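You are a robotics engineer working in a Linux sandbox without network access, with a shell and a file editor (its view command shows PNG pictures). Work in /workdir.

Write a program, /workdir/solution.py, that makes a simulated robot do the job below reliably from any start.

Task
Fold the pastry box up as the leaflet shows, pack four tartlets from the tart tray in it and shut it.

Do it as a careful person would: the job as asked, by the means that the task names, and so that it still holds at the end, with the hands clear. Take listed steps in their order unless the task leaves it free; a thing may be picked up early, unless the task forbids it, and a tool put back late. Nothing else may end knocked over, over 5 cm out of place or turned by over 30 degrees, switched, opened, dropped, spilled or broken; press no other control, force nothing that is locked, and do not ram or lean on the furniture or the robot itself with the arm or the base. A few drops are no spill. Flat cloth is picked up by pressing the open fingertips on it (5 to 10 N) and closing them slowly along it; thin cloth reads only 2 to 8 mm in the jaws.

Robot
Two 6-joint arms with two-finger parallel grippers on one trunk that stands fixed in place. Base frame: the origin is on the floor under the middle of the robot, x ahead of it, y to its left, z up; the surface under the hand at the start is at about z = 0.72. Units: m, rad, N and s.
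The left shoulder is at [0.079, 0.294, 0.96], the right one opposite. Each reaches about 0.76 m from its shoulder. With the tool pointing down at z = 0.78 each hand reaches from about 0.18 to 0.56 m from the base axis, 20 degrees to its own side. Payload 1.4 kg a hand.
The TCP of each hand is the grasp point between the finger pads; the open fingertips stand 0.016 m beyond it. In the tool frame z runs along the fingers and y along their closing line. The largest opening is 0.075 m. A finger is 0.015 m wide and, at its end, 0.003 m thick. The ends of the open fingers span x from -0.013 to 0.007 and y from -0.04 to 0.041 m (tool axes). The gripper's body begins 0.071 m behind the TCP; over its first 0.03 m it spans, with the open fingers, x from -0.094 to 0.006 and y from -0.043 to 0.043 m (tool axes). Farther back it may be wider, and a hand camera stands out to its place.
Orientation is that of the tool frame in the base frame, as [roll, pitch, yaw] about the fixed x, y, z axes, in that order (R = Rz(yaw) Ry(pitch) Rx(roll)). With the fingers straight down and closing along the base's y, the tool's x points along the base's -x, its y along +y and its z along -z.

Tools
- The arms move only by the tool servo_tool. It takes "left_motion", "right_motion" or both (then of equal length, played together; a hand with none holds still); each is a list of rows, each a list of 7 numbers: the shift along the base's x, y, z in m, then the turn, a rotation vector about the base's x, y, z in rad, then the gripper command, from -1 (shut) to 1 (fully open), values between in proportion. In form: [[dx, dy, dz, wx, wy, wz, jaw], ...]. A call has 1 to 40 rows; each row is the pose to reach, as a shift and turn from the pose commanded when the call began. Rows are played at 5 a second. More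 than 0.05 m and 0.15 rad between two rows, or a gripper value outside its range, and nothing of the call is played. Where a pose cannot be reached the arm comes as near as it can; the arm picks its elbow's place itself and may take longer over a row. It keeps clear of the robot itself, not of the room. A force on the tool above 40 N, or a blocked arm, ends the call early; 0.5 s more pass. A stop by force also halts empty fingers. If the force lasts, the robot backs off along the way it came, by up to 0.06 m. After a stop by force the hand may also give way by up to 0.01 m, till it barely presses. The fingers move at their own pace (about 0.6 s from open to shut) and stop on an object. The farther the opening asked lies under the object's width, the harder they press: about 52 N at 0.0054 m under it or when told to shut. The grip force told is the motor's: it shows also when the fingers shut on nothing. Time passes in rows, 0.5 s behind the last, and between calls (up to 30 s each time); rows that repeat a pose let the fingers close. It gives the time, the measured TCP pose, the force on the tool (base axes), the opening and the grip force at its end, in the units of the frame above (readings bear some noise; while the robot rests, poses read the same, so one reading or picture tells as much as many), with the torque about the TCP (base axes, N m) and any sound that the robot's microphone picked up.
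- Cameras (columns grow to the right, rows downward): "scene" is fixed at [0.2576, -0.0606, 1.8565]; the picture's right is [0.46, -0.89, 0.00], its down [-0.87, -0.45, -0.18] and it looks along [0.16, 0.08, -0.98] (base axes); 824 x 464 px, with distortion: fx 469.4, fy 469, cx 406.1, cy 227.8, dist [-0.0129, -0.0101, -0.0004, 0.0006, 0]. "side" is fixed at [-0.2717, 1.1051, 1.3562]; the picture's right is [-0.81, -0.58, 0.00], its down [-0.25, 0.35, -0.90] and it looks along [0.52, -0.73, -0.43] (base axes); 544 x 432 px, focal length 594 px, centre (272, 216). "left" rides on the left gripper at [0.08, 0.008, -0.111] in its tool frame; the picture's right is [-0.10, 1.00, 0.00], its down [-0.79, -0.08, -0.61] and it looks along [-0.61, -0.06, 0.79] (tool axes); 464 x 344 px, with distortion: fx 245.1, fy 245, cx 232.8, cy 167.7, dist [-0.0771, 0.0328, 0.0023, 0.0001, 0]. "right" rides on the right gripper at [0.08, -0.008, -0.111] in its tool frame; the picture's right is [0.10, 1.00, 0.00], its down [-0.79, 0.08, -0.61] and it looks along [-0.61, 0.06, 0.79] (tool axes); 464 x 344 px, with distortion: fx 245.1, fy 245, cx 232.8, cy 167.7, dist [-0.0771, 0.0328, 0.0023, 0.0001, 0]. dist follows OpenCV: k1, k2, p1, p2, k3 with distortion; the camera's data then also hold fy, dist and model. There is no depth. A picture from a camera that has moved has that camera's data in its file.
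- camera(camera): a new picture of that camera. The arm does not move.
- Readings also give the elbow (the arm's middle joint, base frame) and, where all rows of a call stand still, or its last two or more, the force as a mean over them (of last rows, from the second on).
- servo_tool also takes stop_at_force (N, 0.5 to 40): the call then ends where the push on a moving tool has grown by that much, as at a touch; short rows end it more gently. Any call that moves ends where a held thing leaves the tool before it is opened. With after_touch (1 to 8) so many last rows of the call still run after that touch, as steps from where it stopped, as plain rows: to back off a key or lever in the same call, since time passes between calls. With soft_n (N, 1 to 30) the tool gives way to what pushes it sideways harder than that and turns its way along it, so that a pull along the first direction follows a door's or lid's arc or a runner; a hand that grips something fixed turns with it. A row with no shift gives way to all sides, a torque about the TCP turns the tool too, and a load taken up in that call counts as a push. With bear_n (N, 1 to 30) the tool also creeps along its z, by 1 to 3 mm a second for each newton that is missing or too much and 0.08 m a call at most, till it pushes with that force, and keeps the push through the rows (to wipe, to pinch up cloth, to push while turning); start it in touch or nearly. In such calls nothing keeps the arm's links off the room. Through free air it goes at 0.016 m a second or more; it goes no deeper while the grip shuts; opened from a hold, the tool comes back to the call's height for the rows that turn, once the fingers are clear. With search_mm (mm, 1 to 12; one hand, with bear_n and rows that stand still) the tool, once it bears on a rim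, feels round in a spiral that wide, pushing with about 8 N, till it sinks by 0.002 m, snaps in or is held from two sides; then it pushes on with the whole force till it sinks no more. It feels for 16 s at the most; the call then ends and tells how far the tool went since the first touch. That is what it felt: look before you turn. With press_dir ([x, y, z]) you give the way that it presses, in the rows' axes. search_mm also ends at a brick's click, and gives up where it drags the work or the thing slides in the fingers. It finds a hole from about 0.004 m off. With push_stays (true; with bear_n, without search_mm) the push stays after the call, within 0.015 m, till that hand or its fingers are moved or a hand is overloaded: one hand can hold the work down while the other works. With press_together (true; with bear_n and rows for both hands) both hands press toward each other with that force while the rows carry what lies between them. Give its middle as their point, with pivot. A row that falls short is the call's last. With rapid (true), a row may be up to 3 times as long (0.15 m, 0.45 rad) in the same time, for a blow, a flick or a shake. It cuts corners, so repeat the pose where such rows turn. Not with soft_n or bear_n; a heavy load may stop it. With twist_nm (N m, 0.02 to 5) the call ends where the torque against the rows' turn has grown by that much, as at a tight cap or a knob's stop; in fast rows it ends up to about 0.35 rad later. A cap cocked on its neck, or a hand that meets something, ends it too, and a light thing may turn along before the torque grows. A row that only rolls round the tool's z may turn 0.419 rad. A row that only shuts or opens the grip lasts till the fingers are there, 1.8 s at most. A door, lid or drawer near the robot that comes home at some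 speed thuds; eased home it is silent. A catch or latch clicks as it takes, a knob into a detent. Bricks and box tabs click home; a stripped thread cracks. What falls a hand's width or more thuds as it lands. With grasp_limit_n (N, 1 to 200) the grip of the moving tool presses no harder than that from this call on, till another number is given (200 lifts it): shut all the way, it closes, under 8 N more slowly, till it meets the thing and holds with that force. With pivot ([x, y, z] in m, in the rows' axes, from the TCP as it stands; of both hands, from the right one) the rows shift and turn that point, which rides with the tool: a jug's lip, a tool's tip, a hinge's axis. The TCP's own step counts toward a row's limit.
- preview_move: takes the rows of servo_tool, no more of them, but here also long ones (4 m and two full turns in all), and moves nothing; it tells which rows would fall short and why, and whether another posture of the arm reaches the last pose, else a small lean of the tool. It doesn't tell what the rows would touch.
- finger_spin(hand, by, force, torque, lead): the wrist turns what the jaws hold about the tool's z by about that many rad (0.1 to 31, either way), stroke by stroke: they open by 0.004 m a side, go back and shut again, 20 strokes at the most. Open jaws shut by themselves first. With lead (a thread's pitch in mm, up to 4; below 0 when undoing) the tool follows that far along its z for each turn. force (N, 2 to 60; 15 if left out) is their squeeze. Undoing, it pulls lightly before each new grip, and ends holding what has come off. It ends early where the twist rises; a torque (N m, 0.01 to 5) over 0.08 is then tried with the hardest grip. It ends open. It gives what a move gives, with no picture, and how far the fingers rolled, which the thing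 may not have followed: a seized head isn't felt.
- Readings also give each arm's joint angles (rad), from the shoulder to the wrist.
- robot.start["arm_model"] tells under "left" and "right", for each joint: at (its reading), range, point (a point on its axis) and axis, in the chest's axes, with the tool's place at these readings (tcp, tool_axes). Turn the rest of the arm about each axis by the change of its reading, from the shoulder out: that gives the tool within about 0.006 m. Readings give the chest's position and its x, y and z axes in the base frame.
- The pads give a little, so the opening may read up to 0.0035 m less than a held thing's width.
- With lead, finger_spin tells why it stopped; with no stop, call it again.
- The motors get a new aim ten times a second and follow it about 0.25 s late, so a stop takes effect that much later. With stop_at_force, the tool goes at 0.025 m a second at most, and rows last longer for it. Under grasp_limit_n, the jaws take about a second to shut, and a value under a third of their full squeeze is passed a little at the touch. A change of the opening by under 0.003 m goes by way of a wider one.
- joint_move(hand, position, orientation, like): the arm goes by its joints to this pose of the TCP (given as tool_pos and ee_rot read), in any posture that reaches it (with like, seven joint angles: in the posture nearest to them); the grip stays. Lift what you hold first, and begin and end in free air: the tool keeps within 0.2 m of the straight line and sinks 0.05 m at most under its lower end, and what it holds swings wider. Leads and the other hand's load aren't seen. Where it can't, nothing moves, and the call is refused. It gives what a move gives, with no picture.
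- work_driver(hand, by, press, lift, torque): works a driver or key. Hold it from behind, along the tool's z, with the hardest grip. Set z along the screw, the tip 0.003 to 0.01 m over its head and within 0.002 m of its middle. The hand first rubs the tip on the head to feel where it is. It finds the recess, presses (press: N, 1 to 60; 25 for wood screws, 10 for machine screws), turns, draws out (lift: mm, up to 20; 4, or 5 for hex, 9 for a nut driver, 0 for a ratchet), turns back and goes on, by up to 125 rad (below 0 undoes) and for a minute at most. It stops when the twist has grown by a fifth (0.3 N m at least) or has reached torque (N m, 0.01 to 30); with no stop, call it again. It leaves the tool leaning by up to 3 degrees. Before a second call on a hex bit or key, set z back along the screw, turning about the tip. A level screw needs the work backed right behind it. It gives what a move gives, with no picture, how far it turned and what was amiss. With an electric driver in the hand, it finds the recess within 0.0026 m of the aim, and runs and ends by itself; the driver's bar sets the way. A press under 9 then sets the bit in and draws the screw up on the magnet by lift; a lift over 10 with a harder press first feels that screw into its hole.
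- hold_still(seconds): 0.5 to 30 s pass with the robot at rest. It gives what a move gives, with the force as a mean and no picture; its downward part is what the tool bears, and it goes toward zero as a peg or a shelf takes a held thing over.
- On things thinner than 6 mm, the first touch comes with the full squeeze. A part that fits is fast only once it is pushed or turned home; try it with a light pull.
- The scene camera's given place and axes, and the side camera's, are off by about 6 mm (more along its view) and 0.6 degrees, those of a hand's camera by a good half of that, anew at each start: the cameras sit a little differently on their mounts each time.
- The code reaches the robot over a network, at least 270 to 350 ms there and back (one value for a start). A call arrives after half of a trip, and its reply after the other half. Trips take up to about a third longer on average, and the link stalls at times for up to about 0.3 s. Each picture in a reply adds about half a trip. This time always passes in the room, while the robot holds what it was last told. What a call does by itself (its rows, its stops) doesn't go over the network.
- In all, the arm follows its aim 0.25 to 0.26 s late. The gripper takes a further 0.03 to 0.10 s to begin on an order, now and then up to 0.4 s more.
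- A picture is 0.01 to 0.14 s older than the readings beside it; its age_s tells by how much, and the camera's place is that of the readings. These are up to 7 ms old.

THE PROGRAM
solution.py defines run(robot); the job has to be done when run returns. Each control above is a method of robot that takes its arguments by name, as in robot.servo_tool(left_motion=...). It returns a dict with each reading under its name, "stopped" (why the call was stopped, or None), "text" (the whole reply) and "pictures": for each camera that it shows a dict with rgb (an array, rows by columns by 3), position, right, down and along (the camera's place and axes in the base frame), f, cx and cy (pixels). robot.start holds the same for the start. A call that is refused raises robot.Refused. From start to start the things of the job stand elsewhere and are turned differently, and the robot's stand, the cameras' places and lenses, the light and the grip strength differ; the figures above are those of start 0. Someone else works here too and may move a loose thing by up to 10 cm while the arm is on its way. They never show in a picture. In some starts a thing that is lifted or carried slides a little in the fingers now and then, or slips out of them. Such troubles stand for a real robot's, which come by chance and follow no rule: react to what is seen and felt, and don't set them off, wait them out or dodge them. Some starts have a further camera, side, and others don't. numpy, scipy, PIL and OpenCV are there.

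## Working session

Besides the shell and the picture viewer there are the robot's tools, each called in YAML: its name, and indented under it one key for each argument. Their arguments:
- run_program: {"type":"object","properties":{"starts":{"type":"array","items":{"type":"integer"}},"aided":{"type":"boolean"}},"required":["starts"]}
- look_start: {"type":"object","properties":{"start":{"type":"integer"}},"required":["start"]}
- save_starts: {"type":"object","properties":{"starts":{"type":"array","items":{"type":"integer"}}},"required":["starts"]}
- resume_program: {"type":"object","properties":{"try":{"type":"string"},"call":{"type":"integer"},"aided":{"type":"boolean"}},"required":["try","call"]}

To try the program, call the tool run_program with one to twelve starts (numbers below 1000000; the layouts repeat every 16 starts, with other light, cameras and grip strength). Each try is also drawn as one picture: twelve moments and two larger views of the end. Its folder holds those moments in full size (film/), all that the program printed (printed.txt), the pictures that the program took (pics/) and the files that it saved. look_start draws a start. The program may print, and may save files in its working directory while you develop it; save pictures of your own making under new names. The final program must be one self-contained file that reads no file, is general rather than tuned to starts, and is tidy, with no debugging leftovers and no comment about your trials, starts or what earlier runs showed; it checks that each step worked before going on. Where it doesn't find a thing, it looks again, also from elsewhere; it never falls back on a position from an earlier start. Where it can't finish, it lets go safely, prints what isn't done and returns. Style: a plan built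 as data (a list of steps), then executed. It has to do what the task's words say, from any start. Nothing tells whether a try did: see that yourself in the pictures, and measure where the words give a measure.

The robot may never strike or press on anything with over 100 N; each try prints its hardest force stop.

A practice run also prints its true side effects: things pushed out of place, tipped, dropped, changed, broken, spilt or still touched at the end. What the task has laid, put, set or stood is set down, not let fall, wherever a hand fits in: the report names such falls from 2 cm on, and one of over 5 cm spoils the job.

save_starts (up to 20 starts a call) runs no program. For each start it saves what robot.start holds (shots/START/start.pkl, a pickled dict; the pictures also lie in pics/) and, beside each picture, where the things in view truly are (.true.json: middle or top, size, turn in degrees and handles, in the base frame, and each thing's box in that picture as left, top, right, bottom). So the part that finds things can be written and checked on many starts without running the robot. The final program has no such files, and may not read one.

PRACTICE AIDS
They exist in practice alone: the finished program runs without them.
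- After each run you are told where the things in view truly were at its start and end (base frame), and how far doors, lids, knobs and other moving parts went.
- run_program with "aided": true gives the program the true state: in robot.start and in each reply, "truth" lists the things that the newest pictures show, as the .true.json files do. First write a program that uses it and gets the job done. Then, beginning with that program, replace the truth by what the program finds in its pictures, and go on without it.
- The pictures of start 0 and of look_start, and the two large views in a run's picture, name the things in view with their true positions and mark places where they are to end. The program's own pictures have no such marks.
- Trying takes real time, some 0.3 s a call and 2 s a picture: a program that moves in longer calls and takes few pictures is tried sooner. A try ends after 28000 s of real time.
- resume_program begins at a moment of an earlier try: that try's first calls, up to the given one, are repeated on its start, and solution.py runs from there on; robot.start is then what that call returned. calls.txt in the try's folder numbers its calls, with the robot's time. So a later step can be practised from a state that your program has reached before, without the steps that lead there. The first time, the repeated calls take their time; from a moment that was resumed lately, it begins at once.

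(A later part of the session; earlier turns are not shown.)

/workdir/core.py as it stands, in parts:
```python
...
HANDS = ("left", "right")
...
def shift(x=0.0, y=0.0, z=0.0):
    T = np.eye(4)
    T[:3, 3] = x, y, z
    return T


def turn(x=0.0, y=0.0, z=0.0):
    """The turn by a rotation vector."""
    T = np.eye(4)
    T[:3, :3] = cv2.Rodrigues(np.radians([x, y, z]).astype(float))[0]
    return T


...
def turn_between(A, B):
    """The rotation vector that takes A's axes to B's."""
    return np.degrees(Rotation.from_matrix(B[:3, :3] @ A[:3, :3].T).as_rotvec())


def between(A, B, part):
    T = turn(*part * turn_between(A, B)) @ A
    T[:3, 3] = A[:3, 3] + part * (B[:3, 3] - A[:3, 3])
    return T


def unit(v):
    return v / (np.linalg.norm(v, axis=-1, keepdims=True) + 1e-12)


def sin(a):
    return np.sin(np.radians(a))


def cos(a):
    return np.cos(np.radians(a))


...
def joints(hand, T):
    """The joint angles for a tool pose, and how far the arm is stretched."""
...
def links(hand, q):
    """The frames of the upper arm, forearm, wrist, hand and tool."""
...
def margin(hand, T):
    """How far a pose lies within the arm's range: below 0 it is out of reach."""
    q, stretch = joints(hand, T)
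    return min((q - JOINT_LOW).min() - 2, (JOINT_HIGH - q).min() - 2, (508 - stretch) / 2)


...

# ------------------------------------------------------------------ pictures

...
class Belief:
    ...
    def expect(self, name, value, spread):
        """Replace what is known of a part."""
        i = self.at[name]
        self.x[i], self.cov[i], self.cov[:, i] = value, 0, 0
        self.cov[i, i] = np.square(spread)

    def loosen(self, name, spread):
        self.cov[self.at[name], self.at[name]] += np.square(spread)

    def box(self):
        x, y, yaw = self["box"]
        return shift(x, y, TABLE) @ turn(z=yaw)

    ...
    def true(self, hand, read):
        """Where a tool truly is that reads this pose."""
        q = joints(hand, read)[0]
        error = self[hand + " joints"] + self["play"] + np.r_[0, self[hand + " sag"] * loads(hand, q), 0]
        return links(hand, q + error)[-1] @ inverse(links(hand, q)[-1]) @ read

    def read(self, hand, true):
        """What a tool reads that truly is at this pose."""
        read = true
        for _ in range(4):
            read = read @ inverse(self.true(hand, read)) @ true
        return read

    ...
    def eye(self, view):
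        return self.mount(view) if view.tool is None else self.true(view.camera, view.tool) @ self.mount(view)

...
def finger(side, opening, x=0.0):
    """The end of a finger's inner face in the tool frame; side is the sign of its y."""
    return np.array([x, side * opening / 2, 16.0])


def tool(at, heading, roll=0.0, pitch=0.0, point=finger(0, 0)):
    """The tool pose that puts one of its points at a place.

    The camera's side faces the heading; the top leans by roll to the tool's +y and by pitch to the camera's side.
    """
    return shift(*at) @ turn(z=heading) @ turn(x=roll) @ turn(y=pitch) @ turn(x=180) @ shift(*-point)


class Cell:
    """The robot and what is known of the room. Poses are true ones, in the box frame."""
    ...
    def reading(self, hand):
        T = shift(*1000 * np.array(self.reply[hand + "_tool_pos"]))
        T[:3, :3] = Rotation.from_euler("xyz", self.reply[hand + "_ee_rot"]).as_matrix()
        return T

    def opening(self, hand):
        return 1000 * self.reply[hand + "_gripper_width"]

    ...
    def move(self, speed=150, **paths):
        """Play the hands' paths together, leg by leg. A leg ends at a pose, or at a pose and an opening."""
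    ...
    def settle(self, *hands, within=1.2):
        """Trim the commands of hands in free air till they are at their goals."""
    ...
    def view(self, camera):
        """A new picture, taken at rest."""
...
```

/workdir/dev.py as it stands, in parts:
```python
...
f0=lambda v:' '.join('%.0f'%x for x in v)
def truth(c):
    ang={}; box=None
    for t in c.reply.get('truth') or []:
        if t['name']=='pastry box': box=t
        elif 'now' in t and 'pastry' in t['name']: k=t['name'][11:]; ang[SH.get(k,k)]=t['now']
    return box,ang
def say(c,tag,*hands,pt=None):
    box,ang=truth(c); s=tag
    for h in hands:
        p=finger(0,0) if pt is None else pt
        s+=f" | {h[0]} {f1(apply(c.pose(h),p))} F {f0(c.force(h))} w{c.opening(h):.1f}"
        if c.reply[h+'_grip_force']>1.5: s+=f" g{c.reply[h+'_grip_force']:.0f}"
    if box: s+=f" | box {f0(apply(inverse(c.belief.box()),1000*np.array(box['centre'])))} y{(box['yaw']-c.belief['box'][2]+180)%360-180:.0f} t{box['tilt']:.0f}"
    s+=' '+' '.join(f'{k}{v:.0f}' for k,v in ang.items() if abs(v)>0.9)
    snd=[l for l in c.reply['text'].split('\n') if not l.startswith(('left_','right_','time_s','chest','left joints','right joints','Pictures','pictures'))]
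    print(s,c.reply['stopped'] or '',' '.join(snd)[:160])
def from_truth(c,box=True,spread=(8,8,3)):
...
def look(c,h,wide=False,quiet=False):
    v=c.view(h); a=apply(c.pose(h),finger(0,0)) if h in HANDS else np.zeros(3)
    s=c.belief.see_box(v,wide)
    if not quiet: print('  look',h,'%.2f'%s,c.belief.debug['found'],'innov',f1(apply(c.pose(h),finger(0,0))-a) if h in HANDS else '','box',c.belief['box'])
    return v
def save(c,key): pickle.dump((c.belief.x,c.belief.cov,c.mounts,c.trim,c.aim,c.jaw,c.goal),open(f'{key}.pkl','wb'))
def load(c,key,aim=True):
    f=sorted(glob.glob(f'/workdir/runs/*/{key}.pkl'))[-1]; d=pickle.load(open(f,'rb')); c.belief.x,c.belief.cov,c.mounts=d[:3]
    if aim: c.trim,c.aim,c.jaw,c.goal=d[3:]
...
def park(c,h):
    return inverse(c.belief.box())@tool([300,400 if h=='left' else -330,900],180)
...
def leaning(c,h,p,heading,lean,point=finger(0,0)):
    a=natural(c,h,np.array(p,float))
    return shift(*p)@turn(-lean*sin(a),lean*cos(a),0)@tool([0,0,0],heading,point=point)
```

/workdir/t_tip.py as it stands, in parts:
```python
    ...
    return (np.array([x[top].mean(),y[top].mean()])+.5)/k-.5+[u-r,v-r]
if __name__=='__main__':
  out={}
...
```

View /workdir/runs/030_start6/film.png

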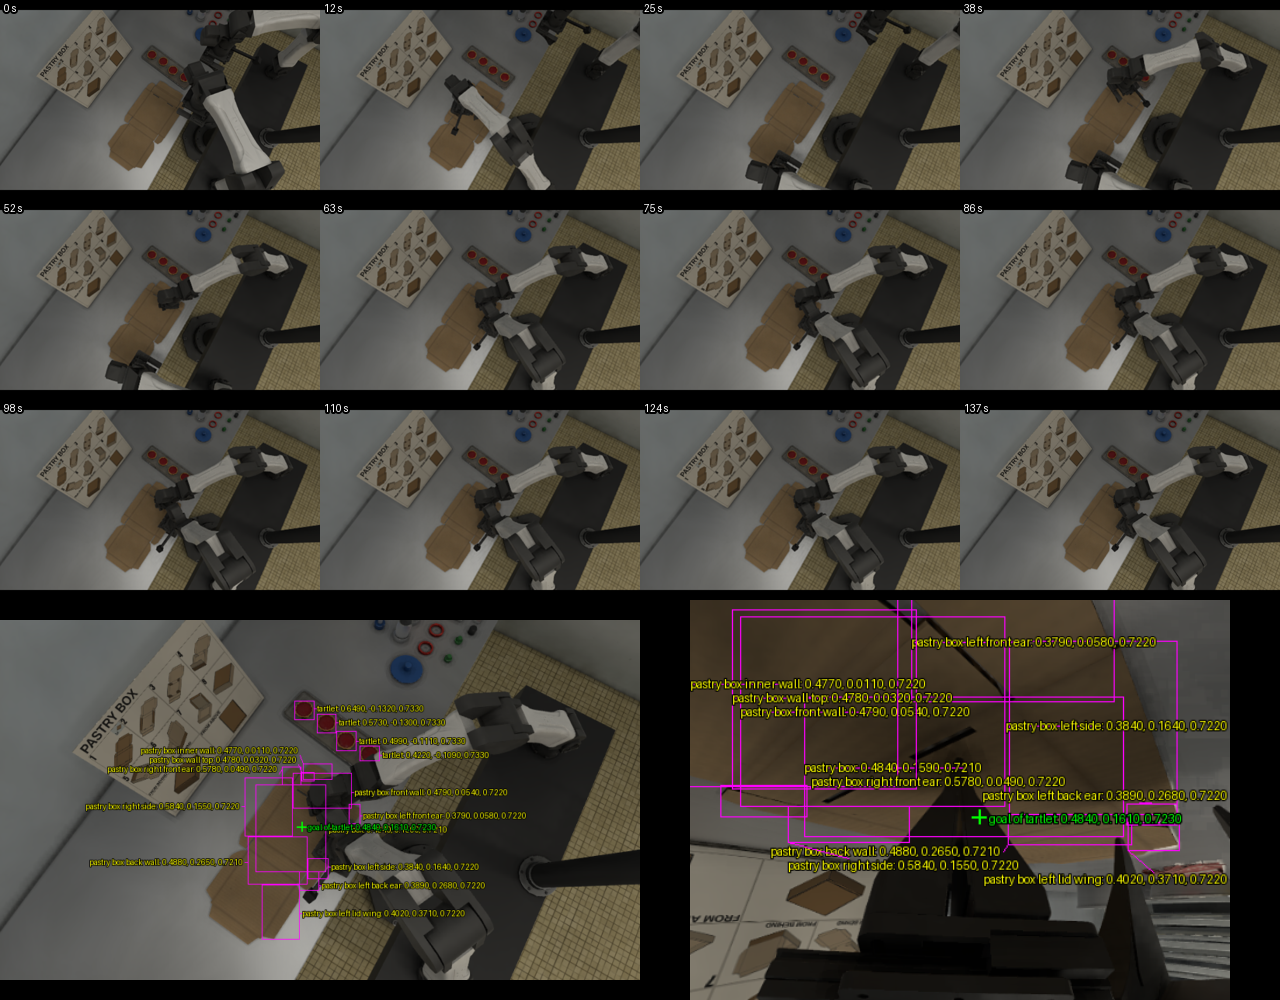

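```bash
cd /workdir; python3 - <<'EOF'
s=open('dev.py').read()
s=s.replace('''        p=finger(0,0) if pt is None else pt
''','''        p=finger(0,0) if pt is None else pt
        LOG.append((h,c.aim[h],c.reading(h),c.reply[h+'_contact_force'],c.reply[h+'_ft_torque'],tag)); pickle.dump(LOG,open('log.pkl','wb'))
''').replace("def truth(c)","LOG=[]\ndef truth(c)")
s=s.replace("' '.join(snd)[:160])","' '.join(snd).replace('approached as far as the arm can','')[:130])\n    if 'out of reach' in c.reply['text'] and not getattr(c,'lax',0): raise SystemExit")
open('dev.py','w').write(s)
EOF
cat > solution.py <<'EOF'
import sys; sys.path.insert(0,'/workdir')
from dev import *
def run(robot):
    c=Cell(robot); load(c,'cal6',False)
    c.move(right=[(park(c,'right'),0)])
    for h,p,head,lean in (('left',[-30,-10],180,0),('left',[0,100],100,25)):
        P=lambda d:leaning(c,h,[p[0]+170+d[0],p[1]+d[1],d[2]],head,lean+15)
        c.move(**{h:[(P([0,0,80]),0),P([0,0,10])]}); say(c,'free',h)
        for d in ([0,0,-10],[-10,0,-25],[-20,0,-40],[-35,0,-40],[-20,15,-40],[-20,-15,-40],[-10,0,-20],[0,0,60]):
            c.move(**{h:[P(d)]},speed=50); say(c,f0(d),h)
    c.move(left=[park(c,'left')])
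    h='right'
    Bp=lambda z,x=0,y=0:leaning(c,'right',[20+x,-70+y,z],225,25)
    c.move(right=[(Bp(60),0),Bp(12)]); c.settle('right')
    for z in (-10,-20,-35): c.move(right=[Bp(z,z*0.3,z*0.3)],speed=60); say(c,'hold','right')
    w=50; pt=finger(-1,w)
    for phi,push in ((10,15),(10,30),(20,30),(10,45)):
        A=lambda x,z:tool([x,60,z],90,-phi,10,point=pt)
        c.move(left=[(A(-128,60),w),A(-128,30)]); 
        c.belief.loosen('box',[10,10,3]); look(c,'left')
        c.move(left=[A(-126,10)]); c.settle('left')
        c.move(left=[A(-126,-5)],speed=40); say(c,f'phi{phi} push{push} down','left',pt=pt)
        c.move(left=[A(-118.5+push,-3)],speed=40); say(c,'in','left',pt=pt)
        for z in (4,10,18,28):
            c.move(left=[A(-118.5+push+max(0,z-8)*0.4,z)],speed=20); say(c,f'up{z}','left',pt=pt)
        a=truth(c)[1].get('LS',0)
        c.move(left=[A(-135,24)],speed=60); say(c,'off','left',pt=pt)
        if a>15: break
    c.view('side')
EOF
```

```text
(no output)
```

run_program:
  starts: [6]
  aided: true

```text
start 6: the program ran to its end; ended at 6 s after 2 calls; force stops 0; side effects: none; picture: runs/031_start6/film.png
truly, at the start (base frame, m): pastry box middle [0.465, 0.142, 0.721], turned -3.0 degrees; tartlet middle [0.422, -0.109, 0.733], turned -98.0 degrees; pastry box inside top [0.465, 0.144, 0.723], turned -3.0 degrees; tartlet middle [0.499, -0.111, 0.733], turned -75.0 degrees; tartlet middle [0.649, -0.132, 0.733], turned -29.0 degrees; tartlet middle [0.573, -0.13, 0.733], turned -52.0 degrees; pastry box left front ear middle [0.359, 0.042, 0.721], turned to 0.0 degrees (shut 90.0, open 0.0); pastry box left side middle [0.365, 0.148, 0.721], turned to 0.0 degrees (shut 90.0, open 0.0); pastry box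 inner wall middle [0.456, -0.006, 0.721], turned to 0.0 degrees (shut 90.0, open 0.0); pastry box wall top middle [0.457, 0.015, 0.721], turned to 0.0 degrees (shut 90.0, open 0.0); pastry box left back ear middle [0.371, 0.252, 0.721], turned to 0.0 degrees (shut 90.0, open 0.0); tart tray middle [0.536, -0.12, 0.724], turned -98.0 degrees; pastry box front wall middle [0.459, 0.037, 0.721], turned to -0.0 degrees (shut 90.0, open 0.0); pastry box back wall middle [0.47, 0.247, 0.721], turned to -0.0 degrees (shut 90.0, open 0.0); hopper lid middle [0.46, -0.407, 0.736], turned -90.0 degrees; pastry box right front ear middle [0.558, 0.031, 0.721], turned to 0.0 degrees (shut 90.0, open 0.0)
truly, at the end (base frame, m): pastry box middle [0.465, 0.142, 0.721], turned -3.0 degrees; tartlet middle [0.422, -0.109, 0.733], turned -98.0 degrees; pastry box inside top [0.465, 0.144, 0.723], turned -3.0 degrees; tartlet middle [0.499, -0.111, 0.733], turned -75.0 degrees; tartlet middle [0.649, -0.132, 0.733], turned -29.0 degrees; tartlet middle [0.573, -0.13, 0.733], turned -52.0 degrees; pastry box right side middle [0.565, 0.136, 0.721], turned to 0.0 degrees (shut 90.0, open 0.0); pastry box right front ear middle [0.558, 0.031, 0.721], turned to 0.0 degrees (shut 90.0, open 0.0); pastry box right back ear middle [0.57, 0.241, 0.721], turned to 0.0 degrees (shut 90.0, open 0.0); pastry box front wall middle [0.459, 0.037, 0.721], turned to -0.0 degrees (shut 90.0, open 0.0); pastry box back wall middle [0.47, 0.247, 0.721], turned to -0.0 degrees (shut 90.0, open 0.0); pastry box wall top middle [0.457, 0.015, 0.721], turned to 0.0 degrees (shut 90.0, open 0.0); pastry box inner wall middle [0.456, -0.006, 0.721], turned to 0.0 degrees (shut 90.0, open 0.0); pastry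 box left side middle [0.365, 0.148, 0.721], turned to 0.0 degrees (shut 90.0, open 0.0); pastry box right lid wing middle [0.567, 0.345, 0.721], turned to 0.0 degrees (shut 90.0, open 0.0); pastry box left front ear middle [0.359, 0.042, 0.721], turned to 0.0 degrees (shut 90.0, open 0.0)
truly, parts that move: pastry box left front ear turns from 90 (shut) to 0 (open) degrees: 0 at the start, 0 to 0 on the way, 0 at the end; pastry box left side turns from 90 (shut) to 0 (open) degrees: 0 at the start, 0 to 0 on the way, 0 at the end; pastry box inner wall turns from 90 (shut) to 0 (open) degrees: 0 at the start, 0 to 0 on the way, 0 at the end; pastry box wall top turns from 90 (shut) to 0 (open) degrees: 0 at the start, 0 to 0 on the way, 0 at the end; pastry box left back ear turns from 90 (shut) to 0 (open) degrees: 0 at the start, 0 to 0 on the way, 0 at the end; pastry box front wall turns from 90 (shut) to 0 (open) degrees: -0 at the start, -0 to -0 on the way, -0 at the end; pastry box back wall turns from 90 (shut) to 0 (open) degrees: -0 at the start, -0 to -0 on the way, -0 at the end; pastry box right front ear turns from 90 (shut) to 0 (open) degrees: 0 at the start, 0 to 0 on the way, 0 at the end
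free | l 129.2 -12.2 94.5 F -2 0 0 w0.1 g45 | box 8 -6 1 y-1 t0   left hand out of reach, : row 13 (row 13: the arm can't take that pose from this posture; short by 0.016 m and 0.017 rad)
```

```bash
cd /workdir; cat > solution.py <<'EOF'
import sys; sys.path.insert(0,'/workdir')
from dev import *
def run(robot):
    c=Cell(robot); c.lax=1; rng=np.random.default_rng(1); out=[]
    for k in c.belief.PARTS: c.belief.expect(k,0,0)
    c.belief.expect('box',0,0); Bx=c.belief.box()
    def rand(p):
        a=rng.uniform(0,360); l=rng.uniform(0,50)
        return shift(*p)@turn(l*sin(a),l*cos(a),0)@tool([0,0,0],rng.uniform(0,360))
    def probe(h,path,jaw):
        A=c.aim[h]
        rows=[[*map(float,(Bx@T-A)[:3,3]/1000),*map(float,np.radians(turn_between(A,Bx@T))),jaw/37.5-1] for T in path]
        try: r=robot.preview_move(**{h+'_motion':rows})
        except robot.Refused as e: return 'refused '+str(e)
        return r['text']
    home={'left':tool([330,450,150],180),'right':tool([330,-450,150],180)}
    c.move(left=[home['left']],right=[home['right']])
    for h in HANDS:
        n=0
        while n<40:
            T=rand([420,rng.uniform(-50,380)*(1 if h=='left' else -1),rng.uniform(0,120)])
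            path=[shift(-7*i)@T for i in range(39)]
            m=[margin(h,Bx@P) for P in path]+[-1]; k=int(np.argmax(np.array(m)<2))
            if k<22: continue
            path=[between(home[h],T,.5)]+path[:k]; n+=1
            out.append((h,[Bx@P for P in path],0,c.reading('left' if h=='right' else 'right'),0,probe(h,path,0)))
    for trial in range(14):
        s=HANDS[trial%2]; h=HANDS[1-trial%2]; sg=1 if h=='left' else -1
        while 1:
            p=np.array([rng.uniform(350,470),rng.uniform(-60,100)*-sg,rng.uniform(70,110)]); S=rand(p)
            if all(margin(s,Bx@between(home[s],S,u))>4 for u in np.linspace(0,1,12)): break
        js=75*(trial//2%2)
        c.move(**{s:[(S,js)]},speed=200); n=0
        for it in range(4000):
            if n>=26: break
            q=p+rng.uniform(-40,40,3); T=rand(q); a=sg*90+rng.uniform(-80,80); d=unit(np.array([cos(a),sin(a),rng.uniform(-.1,.6)]))
            path=[shift(*d*7*i)@T for i in range(37,-1,-1)]
            if any(margin(h,Bx@P)<2 for P in path[::5]+[path[-1]]+[between(home[h],path[0],u) for u in(.3,.6)]): continue
            path=[between(home[h],path[0],.5)]+path; n+=1; jh=75*(n%2)
            out.append((h,[Bx@P for P in path],jh,c.reading(s),js,probe(h,path,jh)))
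        c.move(**{s:[home[s]]},speed=200)
        pickle.dump(out,open('col.pkl','wb'))
    print(len(out)); print(out[3][-1][:400]); print(out[-1][-1][:400])
    load(c,'cal6',False)
    for h,p,head,lean in (('left',[-100,-30],180,0),('left',[0,100],100,25),('right',[-30,-100],225,25)):
        P=lambda d:leaning(c,h,[p[0]+d[0],p[1]+d[1],d[2]],head,lean)
        c.move(**{h:[(P([0,0,100]),0),P([0,0,10])]}); say(c,'free',h)
        for d in ([0,0,-10],[-10,0,-25],[-20,0,-40],[-35,0,-40],[-20,15,-40],[-20,-15,-40],[-10,0,-20],[0,0,60]):
            c.move(**{h:[P(d)]},speed=50); say(c,f0(d),h)
        c.move(**{h:[park(c,h)]})
EOF
cat > mock.py <<'EOF'
# dry run of solution.py on a kinematic stand-in: python3 mock.py START
import sys,pickle,importlib,os,tempfile
sys.path.insert(0,'/workdir')
import dev
from core import *
import core
class Mock:
    class Refused(Exception): pass
    def __init__(s,n):
        s.start=pickle.load(open(f'/workdir/shots/{n}/start.pkl','rb'))
        import json,glob
        s.start['truth']=json.load(open(glob.glob(f'/workdir/shots/{n}/pics/*scene*.true.json')[0]))['things']
        c=Cell(s); s.T=dict(c.aim); s.m=c.mounts; s.j={h:75 for h in HANDS}; s.n=0; s.rows=0
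    def reply(s):
        r=dict(s.start,stopped=None,text='')
        for h in HANDS:
            r[h+'_tool_pos']=s.T[h][:3,3]/1000; r[h+'_ee_rot']=Rotation.from_matrix(s.T[h][:3,:3]).as_euler('xyz'); r[h+'_gripper_width']=s.j[h]/1000
        return r
    def servo_tool(s,**kw):
        s.n+=1; A=dict(s.T); worst={}
        n=max(len(kw.get(h+'_motion',[])) for h in HANDS); s.rows+=n
        for i in range(n):
            for h in HANDS:
                if h+'_motion' in kw:
                    r=kw[h+'_motion'][i]; T=turn(*np.degrees(r[3:6]))@A[h]; T[:3,3]=A[h][:3,3]+1000*np.array(r[:3]); s.T[h]=T; s.j[h]=(r[6]+1)*37.5
                    worst['reach '+h]=min(worst.get('reach '+h,99),margin(h,T))
                    if hasattr(core,'body_gap'): worst['body '+h]=min(worst.get('body '+h,99),body_gap(h,T))
            if hasattr(core,'arm_gap'): worst['arms']=min(worst.get('arms',99),arm_gap(s.T['left'],s.T['right']))
        bad={k:round(v) for k,v in worst.items() if v<0}
        if bad:
            import traceback
            ln=[f.lineno for f in traceback.extract_stack() if f.filename.endswith('solution.py')]
            print('!! line',ln,bad,{h:joints(h,s.T[h])[0].round() for h in HANDS if 'reach '+h in bad},file=sys.stderr)
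        return s.reply()
    def hold_still(s,**k): return s.reply()
    def preview_move(s,**k): return dict(text='')
    def camera(s,camera):
        p=dict(s.start['pictures'].get(camera,s.start['pictures']['scene']))
        if camera in HANDS:
            T=s.T[camera]@s.m[camera]; p.update(position=T[:3,3]/1000,right=T[:3,0],down=T[:3,1],along=T[:3,2],rgb=p['rgb']*0)
        return dict(pictures={camera:p},stopped=None,text='')
if __name__=='__main__':
    import solution,io,contextlib
    for n in sys.argv[1:]:
        os.chdir(tempfile.mkdtemp()); m=Mock(int(n))
        with contextlib.redirect_stdout(io.StringIO()): solution.run(m)
        print('start',n,'calls',m.n,'rows',m.rows)
EOF
time python3 mock.py 6
```

```text
start 6 calls 59 rows 527
real	0m3.709s
user	0m3.808s
sys	0m0.072s
```

run_program:
  starts: [6]
  aided: true

```text
start 6: the program ran to its end; ended at 351 s after 503 calls; force stops 0; side effects: none; picture: runs/032_start6/film.png
truly, at the start (base frame, m): pastry box middle [0.465, 0.142, 0.721], turned -3.0 degrees; tartlet middle [0.422, -0.109, 0.733], turned -98.0 degrees; pastry box inside top [0.465, 0.144, 0.723], turned -3.0 degrees; tartlet middle [0.499, -0.111, 0.733], turned -75.0 degrees; tartlet middle [0.649, -0.132, 0.733], turned -29.0 degrees; tartlet middle [0.573, -0.13, 0.733], turned -52.0 degrees; pastry box left front ear middle [0.359, 0.042, 0.721], turned to 0.0 degrees (shut 90.0, open 0.0); pastry box left side middle [0.365, 0.148, 0.721], turned to 0.0 degrees (shut 90.0, open 0.0); pastry box inner wall middle [0.456, -0.006, 0.721], turned to 0.0 degrees (shut 90.0, open 0.0); pastry box wall top middle [0.457, 0.015, 0.721], turned to 0.0 degrees (shut 90.0, open 0.0); pastry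 box left back ear middle [0.371, 0.252, 0.721], turned to 0.0 degrees (shut 90.0, open 0.0); tart tray middle [0.536, -0.12, 0.724], turned -98.0 degrees; pastry box front wall middle [0.459, 0.037, 0.721], turned to -0.0 degrees (shut 90.0, open 0.0); pastry box back wall middle [0.47, 0.247, 0.721], turned to -0.0 degrees (shut 90.0, open 0.0); hopper lid middle [0.46, -0.407, 0.736], turned -90.0 degrees; pastry box right front ear middle [0.558, 0.031, 0.721], turned to 0.0 degrees (shut 90.0, open 0.0)
truly, at the end (base frame, m): pastry box middle [0.485, 0.156, 0.722], turned -3.0 degrees; tartlet middle [0.422, -0.109, 0.733], turned -98.0 degrees; pastry box inside top [0.485, 0.157, 0.723], turned -3.0 degrees; tartlet middle [0.499, -0.111, 0.733], turned -75.0 degrees; tartlet middle [0.649, -0.132, 0.733], turned -29.0 degrees; tartlet middle [0.573, -0.13, 0.733], turned -52.0 degrees; pastry box left lid wing middle [0.404, 0.368, 0.722], turned to 0.1 degrees (shut 90.0, open 0.0); pastry box left back ear middle [0.39, 0.265, 0.722], turned to 0.2 degrees (shut 90.0, open 0.0); hopper lid middle [0.46, -0.407, 0.736], turned -90.0 degrees; pastry box lid middle [0.495, 0.361, 0.721], turned to 0.0 degrees (shut 90.0, open 0.0); pump valve middle [0.37, -0.507, 0.73], turned -90.0 degrees; pastry box lid flap middle [0.5, 0.456, 0.721], turned to -0.0 degrees (shut 90.0, open 0.0); pastry box back wall middle [0.49, 0.261, 0.721], turned to -0.0 degrees (shut 90.0, open 0.0); seal ring middle [0.445, -0.507, 0.724], turned -90.0 degrees; pastry box left side middle [0.385, 0.16, 0.722], turned to 0.3 degrees (shut 90.0, open 0.0); pastry box right lid wing middle [0.586, 0.359, 0.722], turned to 0.1 degrees (shut 90.0, open 0.0)
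truly, parts that move: pastry box left front ear turns from 90 (shut) to 0 (open) degrees: 0 at the start, 0 to 0.2 on the way, 0.2 at the end; pastry box left side turns from 90 (shut) to 0 (open) degrees: 0 at the start, -0.1 to 0.3 on the way, 0.3 at the end; pastry box inner wall turns from 90 (shut) to 0 (open) degrees: 0 at the start, 0 to 0 on the way, -0 at the end; pastry box wall top turns from 90 (shut) to 0 (open) degrees: 0 at the start, 0 to 0.6 on the way, 0.6 at the end; pastry box left back ear turns from 90 (shut) to 0 (open) degrees: 0 at the start, 0 to 0.2 on the way, 0.2 at the end; pastry box front wall turns from 90 (shut) to 0 (open) degrees: -0 at the start, -0.1 to -0 on the way, -0 at the end; pastry box back wall turns from 90 (shut) to 0 (open) degrees: -0 at the start, -0 to -0 on the way, -0 at the end; pastry box right front ear turns from 90 (shut) to 0 (open) degrees: 0 at the start, 0 to 0 on the way, 0 at the end
444
left hand would fall short: row 28, 29, 30, 31, 32, 33, 34, 35, 36, 37, 38, 39, 40 (row 28: the arm would meet the robot's body; short by 0.003 m and 0.0 rad; no clear posture reaches the last pose from here)
every row is in reach
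free | l -98.8 -32.4 12.8 F -1 0 1 w0.1 g45 | box 8 -6 1 y-1 t0   
0 0 -10 | l -99.1 -32.6 0.9 F -1 1 4 w0.1 g45 | box 8 -6 1 y-1 t0   
-10 0 -25 | l -100.0 -34.6 -0.4 F 3 1 15 w0.1 g46 | box 8 -6 2 y-1 t0   
-20 0 -40 | l -100.2 -35.5 -1.9 F 2 2 24 w0.1 g45 | box 8 -6 2 y-1 t0   
-35 0 -40 | l -102.5 -36.4 -1.9 F 3 3 24 w0.1 g45 | box 8 -6 2 y-1 t0   
-20 15 -40 | l -99.7 -32.0 -1.7 F -1 1 22 w0.1 g45 | box 8 -6 2 y-1 t0   
-20 -15 -40 | l -101.0 -37.2 -1.8 F 1 6 21 w0.1 g45 | box 8 -6 2 y-1 t0   
-10 0 -20 | l -99.3 -33.3 0.4 F 2 -1 10 w0.1 g45 | box 8 -6 2 y-1 t0   
0 0 60 | l -101.9 -28.8 56.9 F -1 1 -0 w0.1 g46 | box 7 -6 2 y-1 t0   
free | l 2.1 100.5 14.5 F 1 -1 1 w0.1 g45 | box 7 -6 2 y-1 t0   
0 0 -10 | l 8.2 100.5 4.9 F -3 0 7 w0.1 g45 | box 14 -6 1 y-1 t0   
-10 0 -25 | l 13.9 101.2 3.4 F -3 -1 15 w0.1 g46 | box 20 -6 1 y-1 t0   
-20 0 -40 | l 18.7 100.7 2.2 F -5 -1 18 w0.1 g46 | box 26 -6 1 y-1 t0   
-35 0 -40 | l 18.4 99.6 3.2 F 2 -0 10 w0.1 g45 | box 26 -6 1 y-1 t0   
-20 15 -40 | l 24.4 105.5 2.1 F -6 -2 17 w0.1 g45 | box 32 -3 1 y-1 t0   
-20 -15 -40 | l 24.8 99.6 2.8 F -3 3 12 w0.1 g45 | box 32 -3 1 y-1 t0   
-10 0 -20 | l 24.5 102.2 4.8 F 0 -0 5 w0.1 g45 | box 31 -4 1 y-1 t0   
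0 0 60 | l -1.7 100.9 57.1 F -2 -0 -1 w0.1 g45 | box 21 -4 2 y-0 t0   
free | r -31.1 -99.0 13.5 F 1 -0 1 w0.0 g43 | box 21 -4 2 y-0 t0   
0 0 -10 | r -27.6 -96.6 4.9 F -2 -1 5 w0.0 g43 | box 24 -1 2 y-0 t0   
-10 0 -25 | r -28.9 -95.6 4.0 F -2 -2 15 w0.0 g43 | box 24 -1 2 y-0 t0   
-20 0 -40 | r -27.6 -91.7 4.1 F -4 -5 18 w0.0 g43 | box 26 2 2 y-0 t0   
-35 0 -40 | r -28.0 -91.5 4.5 F -0 -5 16 w0.0 g43 | box 26 2 2 y-0 t0   
-20 15 -40 | r -21.0 -78.9 3.9 F -3 -7 14 w0.0 g43 | box 34 15 2 y-0 t0   
-20 -15 -40 | r -17.8 -81.7 4.5 F -1 0 12 w0.0 g43 | box 34 15 2 y-0 t0   
-10 0 -20 | r -23.3 -84.6 5.0 F -1 -2 4 w0.0 g43 | box 32 12 2 y-0 t0   
0 0 60 | r -32.7 -100.8 55.0 F 1 0 -1 w0.0 g44 | box 28 8 2 y-1 t0
```

```bash
cd /workdir; cat > t_stiff.py <<'EOF'
import pickle,sys,glob
from core import *
np.set_printoptions(precision=2,suppress=True,linewidth=200)
def jac(h,q):
    T=links(h,q)[-1]; J=[]
    for i in range(6):
        U=links(h,q+0.01*np.eye(6)[i])[-1]; J.append(np.r_[(U-T)[:3,3]/1000,np.radians(turn_between(T,U))]/np.radians(.01))
    return np.array(J).T
D=[];Tq=[]
for f in glob.glob('runs/*/log.pkl'):
  for h,A,R,F,M,tag in pickle.load(open(f,'rb')):
    q=joints(h,R)[0]; dq=q-joints(h,A)[0]; t=jac(h,q).T@np.r_[F,M]; D.append(dq); Tq.append(t)
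    if len(sys.argv)>1: print(tag.ljust(12),dq,t)
D=np.radians(D);Tq=np.array(Tq)
for i in range(6):
    k=np.polyfit(D[:,i],Tq[:,i],1); print(i,k,np.std(Tq[:,i]-np.polyval(k,D[:,i])))
EOF
python3 t_stiff.py 1; python3 - <<'EOF'
import pickle,re,collections
o=pickle.load(open('/workdir/runs/032_start6/col.pkl','rb'))
print(collections.Counter((re.findall(r'row \d+: ([a-z\' ]*)',x[-1]) or [x[-1][:40]])[0] for x in o))
EOF
```

```text
free         [0. 0. 0. 0. 0. 0.] [-0.21  0.16  0.34  0.5  -0.03  0.01]
free         [-0.12 -0.31 -0.3   0.28 -0.21 -0.27] [-0.06 -0.07  0.17  0.2  -0.06 -0.03]
0 0 -10      [-0.15 -1.52 -0.41  1.68 -0.26 -0.31] [ 0.06 -1.06 -0.14  0.37 -0.03  0.04]
-10 0 -25    [ 0.16 -3.1  -2.01  3.89 -0.25  0.2 ] [ 0.87 -5.34 -2.99  0.02  0.13  0.06]
-20 0 -40    [ 0.73 -5.04 -3.07  5.72 -0.25  0.76] [ 1.09 -8.34 -4.3   0.26 -0.05  0.07]
-35 0 -40    [ 1.17 -5.55 -3.01  3.51  0.59  1.25] [ 1.35 -8.35 -4.59 -0.09  0.13  0.09]
-20 15 -40   [ 0.08 -5.6  -2.26  3.66 -2.26 -0.23] [ 0.11 -7.03 -3.12  0.52 -0.5  -0.05]
-20 -15 -40  [ 1.31 -5.42 -2.12  6.06  2.3   1.35] [ 1.85 -6.56 -2.46  0.99  0.58  0.26]
-10 0 -20    [ 0.09 -2.7  -1.58  2.74  0.38  0.11] [ 0.18 -3.53 -2.28 -0.2  -0.09 -0.04]
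0 0 60       [-0.12  0.58 -0.04  0.18  0.32 -0.17] [0.04 0.32 0.44 0.2  0.07 0.04]
free         [ 0.1  -0.73  0.06  0.04  0.06 -0.04] [-0.34 -0.56 -0.69 -0.29 -0.11  0.05]
0 0 -10      [ 0.06 -2.25  0.18 -0.13  0.6  -0.06] [-0.1  -2.19 -0.44 -0.1   0.28  0.03]
-10 0 -25    [-0.18 -3.3  -0.82 -0.95  2.5   0.16] [-0.58 -4.98 -2.06 -0.95  0.54  0.18]
-20 0 -40    [-0.49 -4.54 -0.95 -3.02  4.2   0.4 ] [-0.68 -5.84 -2.09 -1.21  0.74  0.3 ]
-35 0 -40    [-0.07 -3.18 -1.64 -7.02  4.07  0.92] [ 0.1  -4.24 -3.16 -1.73  0.53  0.37]
-20 15 -40   [-1.15 -4.05 -1.08 -4.96  2.42  0.6 ] [-1.2  -5.69 -1.91 -1.24  0.38  0.32]
-20 -15 -40  [ 0.72 -3.57 -1.01 -5.02  6.53  1.71] [ 0.99 -3.99 -1.35 -0.84  1.11  0.28]
-10 0 -20    [-0.03 -1.27 -1.17 -5.07  3.14  0.85] [-0.04 -2.32 -1.53 -0.81  0.3   0.16]
0 0 60       [-0.1   0.41  0.17 -0.12  0.37  0.15] [-0.16  0.55  0.87  0.42 -0.07 -0.06]
free         [ 0.14 -0.52  0.1   0.33 -0.02  0.36] [-0.24 -0.38 -0.24 -0.05 -0.05 -0.04]
0 0 -10      [ 0.04 -1.77 -0.31  1.21  0.03  0.3 ] [ 0.43 -1.97 -0.41  0.32  0.16  0.01]
-10 0 -25    [-0.41 -2.97 -1.77  3.26 -0.36 -0.35] [-0.24 -6.23 -2.72 -0.14 -0.08 -0.05]
-20 0 -40    [-0.73 -4.85 -1.52  2.45 -1.15 -0.96] [-0.41 -7.42 -2.65  0.13 -0.15 -0.06]
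-35 0 -40    [-1.24 -4.47 -1.72  0.13 -3.11 -1.42] [-1.62 -6.92 -3.06 -0.44 -0.66 -0.17]
-20 15 -40   [-0.96 -4.55 -1.45  1.37 -2.52 -1.12] [-1.63 -5.37 -1.19  0.67 -0.66 -0.2 ]
-20 -15 -40  [ 0.16 -3.45 -2.22 -3.64 -0.57  0.15] [ 0.36 -5.72 -3.18 -0.98  0.1   0.05]
-10 0 -20    [ 0.02 -2.36 -0.41 -2.32 -0.52 -0.13] [-0.26 -1.51 -0.31  0.15 -0.12 -0.03]
0 0 60       [ 0.21  0.35  0.51 -0.43 -0.22  0.32] [-0.29  0.18 -0.21 -0.27 -0.09 -0.02]
0 [71.8   0.01] 0.2940139580426084
1 [81.57  0.12] 0.8369545366114317
2 [80.37 -0.12] 0.5079040817907362
3 [ 8.86 -0.19] 0.39723397706067654
4 [10.04 -0.02] 0.11911128606723113
5 [9.02 0.03] 0.09034894394908244
Counter({'the arm would meet the other arm': 254, "the arm would meet the robot's body": 122, 'every row is in reach': 68})
```

```bash
cd /workdir; cat > t_col.py <<'EOF'
import pickle,re
from core import *
from scipy.optimize import least_squares
np.set_printoptions(precision=0,suppress=True,linewidth=200)
o=pickle.load(open('/workdir/runs/032_start6/col.pkl','rb'))
def L(h,T):
    l=list(links(h,joints(h,T)[0])); l[-1]=T; return np.array(l)
arm=[];body=[]
for h,path,jh,S,js,txt in o:
    m=re.search(r'row (\d+): ([a-z\' ]*)',txt); s='left' if h=='right' else 'right'
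    if not m: 
        arm.append((L(h,path[-1]),jh,L(s,S),js,0)); body.append((L(h,path[-1]),jh,0)); continue
    k=int(m[1])-1
    if k<2: continue
    T=between(path[k-1],path[k],.5)
    sh=re.search(r'short by ([\d.]+) m',txt)
    if sh: T=between(path[k],path[k-1],min(1,float(sh[1])*1000/7))
    if 'other arm' in txt.split('(')[1]: arm.append((L(h,T),jh,L(s,S),js,1)); body.append((L(h,T),jh,0))
    else: body.append((L(h,T),jh,1))
def balls(x,F,j):
    # F: n x 5 x4x4 -> n x m x 3, radii
    P=[];R=[]
    def add(k,a,b,r,n,r2=None):
        for u in np.linspace(0,1,n):
            p=(1-u)*np.asarray(a,float)+u*np.asarray(b,float); p=np.broadcast_to(p,(len(F),3))
            P.append(np.einsum('nij,nj->ni',F[:,k,:3,:3],p)+F[:,k,:3,3]); R.append(r if r2 is None else r+u*(r2-r))
    z=np.zeros(len(F))
    for s in(-1,1):
        add(4,np.c_[z+x[0],s*(j/2+x[1]),z+x[2]],np.c_[z+x[3],s*(j/2+x[4]),z+x[5]],x[6],4,x[7])
    add(4,[x[8],-x[9],x[10]],[x[8],x[9],x[10]],x[11],4)
    add(4,[x[12],-x[13],x[14]],[x[12],x[13],x[14]],x[15],4)
    add(4,[-44,0,x[16]],[-44,0,x[17]],x[18],3)
    add(4,[x[19],0,x[20]],[x[21],0,x[22]],x[23],3,x[24])
    add(2,[x[25],0,x[26]],[x[27],0,x[28]],x[29],3,x[30])
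    add(1,[x[31],0,x[32]],[x[33],0,x[34]],x[35],8,x[36])
    return np.stack(P,1),np.array(R)
x0=np.array([0,3,8,-20,15,-60,10,22, -20,30,-88,25, -70,30,-88,25, -110,-165,38, 0,-115,80,-111,15,22, 0,0,0,-70,38,38, 0,60,230,60,45,38.])
F1=np.array([a[0] for a in arm]);j1=np.array([a[1] for a in arm]);F2=np.array([a[2] for a in arm]);j2=np.array([a[3] for a in arm]);hit=np.array([a[4] for a in arm])
def gap(x):
    P,R=balls(x,F1,j1);Q,_=balls(x,F2,j2)
    d=(np.linalg.norm(P[:,:,None]-Q[:,None],axis=3)-R[:,None]-R).reshape(len(P),-1); gap.who=d.argmin(1); gap.m=len(R); return d.min(1)
def res(x):
    g=gap(x); return np.r_[np.where(hit,g,np.minimum(g,0)),(x-x0)/5]
r=least_squares(res,x0,loss='soft_l1',f_scale=4); x=r.x; e=res(x)[:len(hit)]
print(x); print(len(hit),np.percentile(e[hit>0],[1,5,25,50,75,95,99]),np.sort(e[hit==0])[:5])
print(np.bincount(np.r_[gap.who//gap.m,gap.who%gap.m]))
F=np.array([a[0] for a in body]);j=np.array([a[1] for a in body]);hb=np.array([a[2] for a in body])
P,R=balls(x,F,j)
def bg(b):
    q=np.abs(P-[-200,0,b[1]])-[b[0]+200,b[2],b[3]]
    d=np.linalg.norm(np.maximum(q,0),axis=2)+np.minimum(q.max(2),0)-R
    d2=np.hypot(P[...,0]-b[4],P[...,1])-b[5]-R
    bg.w=d.min(1)<d2.min(1); return np.minimum(d.min(1),d2.min(1))
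r=least_squares(lambda b:np.where(hb,bg(b),np.minimum(bg(b),0)),[130,895,400,30,0,90],loss='soft_l1',f_scale=4); e=bg(r.x)
print(r.x,hb.sum(),bg.w[hb>0].sum(),np.percentile(e[hb>0],[1,5,25,50,75,95,99]),np.sort(e[hb==0])[:5])
EOF
time python3 t_col.py
```

```text
[  13.    2.    3.  -39.   31.  -59.    7.    4.  -12.   32. -109.    1.  -90.   57.  -77.   10. -158. -158.   31.   20. -125.   96. -125.    1.   10.   -9.   -4.   67.  -71.   48.   36.   20.   28.
  203.   63.   75.    4.]
315 [-11.  -7.  -2.  -0.   3.   9.  13.] [-13. -12.  -8.  -3.  -2.]
[ 27  11   6   5  24  11  14  10   2   1   6   6  29  14  22  42  21   0  12   4  13  32  44  54 199   8   1   0   6   6]
[ 170.  706. 1062.  172.  -95.   85.] 82 82 [-25. -16.  -9.  -2.  14.  26.  35.] [-7. -6. -4.  5.  5.]
real	0m28.936s
user	0m29.870s
sys	0m5.197s
```

```bash
cd /workdir; python3 - <<'EOF'
s=open('t_col.py').read()
s=s[:s.index("r=least_squares(res")]+'''
F=np.array([a[0] for a in body]);j=np.array([a[1] for a in body]);hb=np.array([a[2] for a in body])
def bg(x,b):
    P,R=balls(x,F,j)
    q=np.abs(P-[-200,0,b[1]])-[b[0]+200,b[2],b[3]]
    d=np.linalg.norm(np.maximum(q,0),axis=2)+np.minimum(q.max(2),0)-R
    d2=np.hypot(P[...,0]-b[4],P[...,1])-b[5]-R
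    bg.w=d.min(1)<d2.min(1); bg.k=np.where(bg.w,d.argmin(1),d2.argmin(1)); bg.p=P[np.arange(len(P)),bg.k]; return np.minimum(d.min(1),d2.min(1))
b0=np.array([160,800,450,100,0,90.])
def res2(y):
    g=bg(y[:-6],y[-6:]); h=gap(y[:-6]); return np.r_[np.where(hit,h,np.minimum(h,0)),np.where(hb,g,np.minimum(g,0)),(y[:-6]-x0)/3,(y[-6:]-b0)/30]
y=np.r_[x0,b0]
for fs in (10,4): y=least_squares(res2,y,loss='soft_l1',f_scale=fs,max_nfev=40).x
print(y); e=gap(y[:-6]); print(np.percentile(e[hit>0],[1,5,25,50,75,95,99]),np.sort(e[hit==0])[:5]); print(np.bincount(np.r_[gap.who//gap.m,gap.who%gap.m]))
e=bg(y[:-6],y[-6:]); print(bg.w[hb>0].sum(),np.percentile(e[hb>0],[1,5,25,50,75,95,99]),np.sort(e[hb==0])[:5],np.bincount(bg.k[hb>0]))
for i in np.flatnonzero(hb)[np.argsort(e[hb>0])][np.r_[0:7,-7:0]]: print(e[i].round(),bg.k[i],bg.p[i],F[i,4,:3,3],F[i,4,:3,2]*100,F[i,4,:3,0]*100)
np.save('col.npy',y)
'''
open('t_col.py','w').write(s)
EOF
time python3 t_col.py
```

```text
[   8.   38.   -1.  -43.   21.  -41.    4.    6.   -5.   63.  -65.    3.  -88.   55.  -74.   10. -159. -175.   32.  -15. -101.   92. -128.    6.    9.   -7.    4.   69.  -72.   48.   35.   14.   36.
  211.   67.   77.    4.  164.  788.  450.   88.  -27.   62.]
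[-12.  -9.  -3.   0.   3.   8.  15.] [-14.  -8.  -7.  -4.  -4.]
[ 13   6   7  12  10  11  20  12  19  11  13  18  21  21  21  41  28   3  10   9   8  37  35  41 183   7   1   1   5   6]
81 [-21. -10.  -3.  -0.   4.  16.  34.] [-12.  -1.   1.   3.   7.] [10  0  0  1 11  0  0  2 15  0  0  8  6  1  0  7  0  0  2  0  1 17  1]
-32.0 0 [129. 107. 847.] [149.  55. 899.] [-14. -73. -67.] [ 92.  15. -36.]
-19.0 12 [155. 108. 787.] [267. 166. 766.] [ 35.  28. -89.] [47. 77. 43.]
-12.0 22 [170. 156. 910.] [317. 166. 733.] [ 75.   3. -66.] [-16.  98. -14.]
-12.0 21 [148. 139. 873.] [291. 147. 807.] [ 57.  51. -65.] [-77.  61. -19.]
-10.0 21 [164. 129. 869.] [257.  45. 774.] [ 33.  -9. -94.] [-55.  79. -27.]
-9.0 21 [165. 371. 869.] [256. 280. 778.] [ 21. -25. -95.] [-70.  64. -32.]
-7.0 21 [149. 130. 878.] [274.  72. 801.] [ 39. -15. -91.] [-80.  42. -42.]
7.0 3 [173. -23. 885.] [222. -14. 847.] [  7.  -7. -99.] [76. 65.  1.]
10.0 12 [134.  18. 894.] [240.  70. 845.] [ 26.  -2. -97.] [44. 89. 10.]
17.0 7 [ 187. -189.  878.] [ 219. -221.  834.] [-13.  -6. -99.] [ 44. -90.  -0.]
24.0 21 [ 112. -295.  908.] [ 255. -313.  845.] [ 56.  20. -80.] [-77.  47. -42.]
26.0 4 [ 194. -261.  851.] [ 219. -291.  855.] [ 25.   4. -97.] [-85. -47. -24.]
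34.0 0 [ 201. -343.  826.] [ 224. -311.  825.] [  -1.   -0. -100.] [-92.  39.   1.]
34.0 0 [202. 175. 846.] [222. 207. 836.] [  5. -31. -95.] [-94.  30. -14.]
real	0m35.467s
user	0m36.651s
sys	0m5.125s
```

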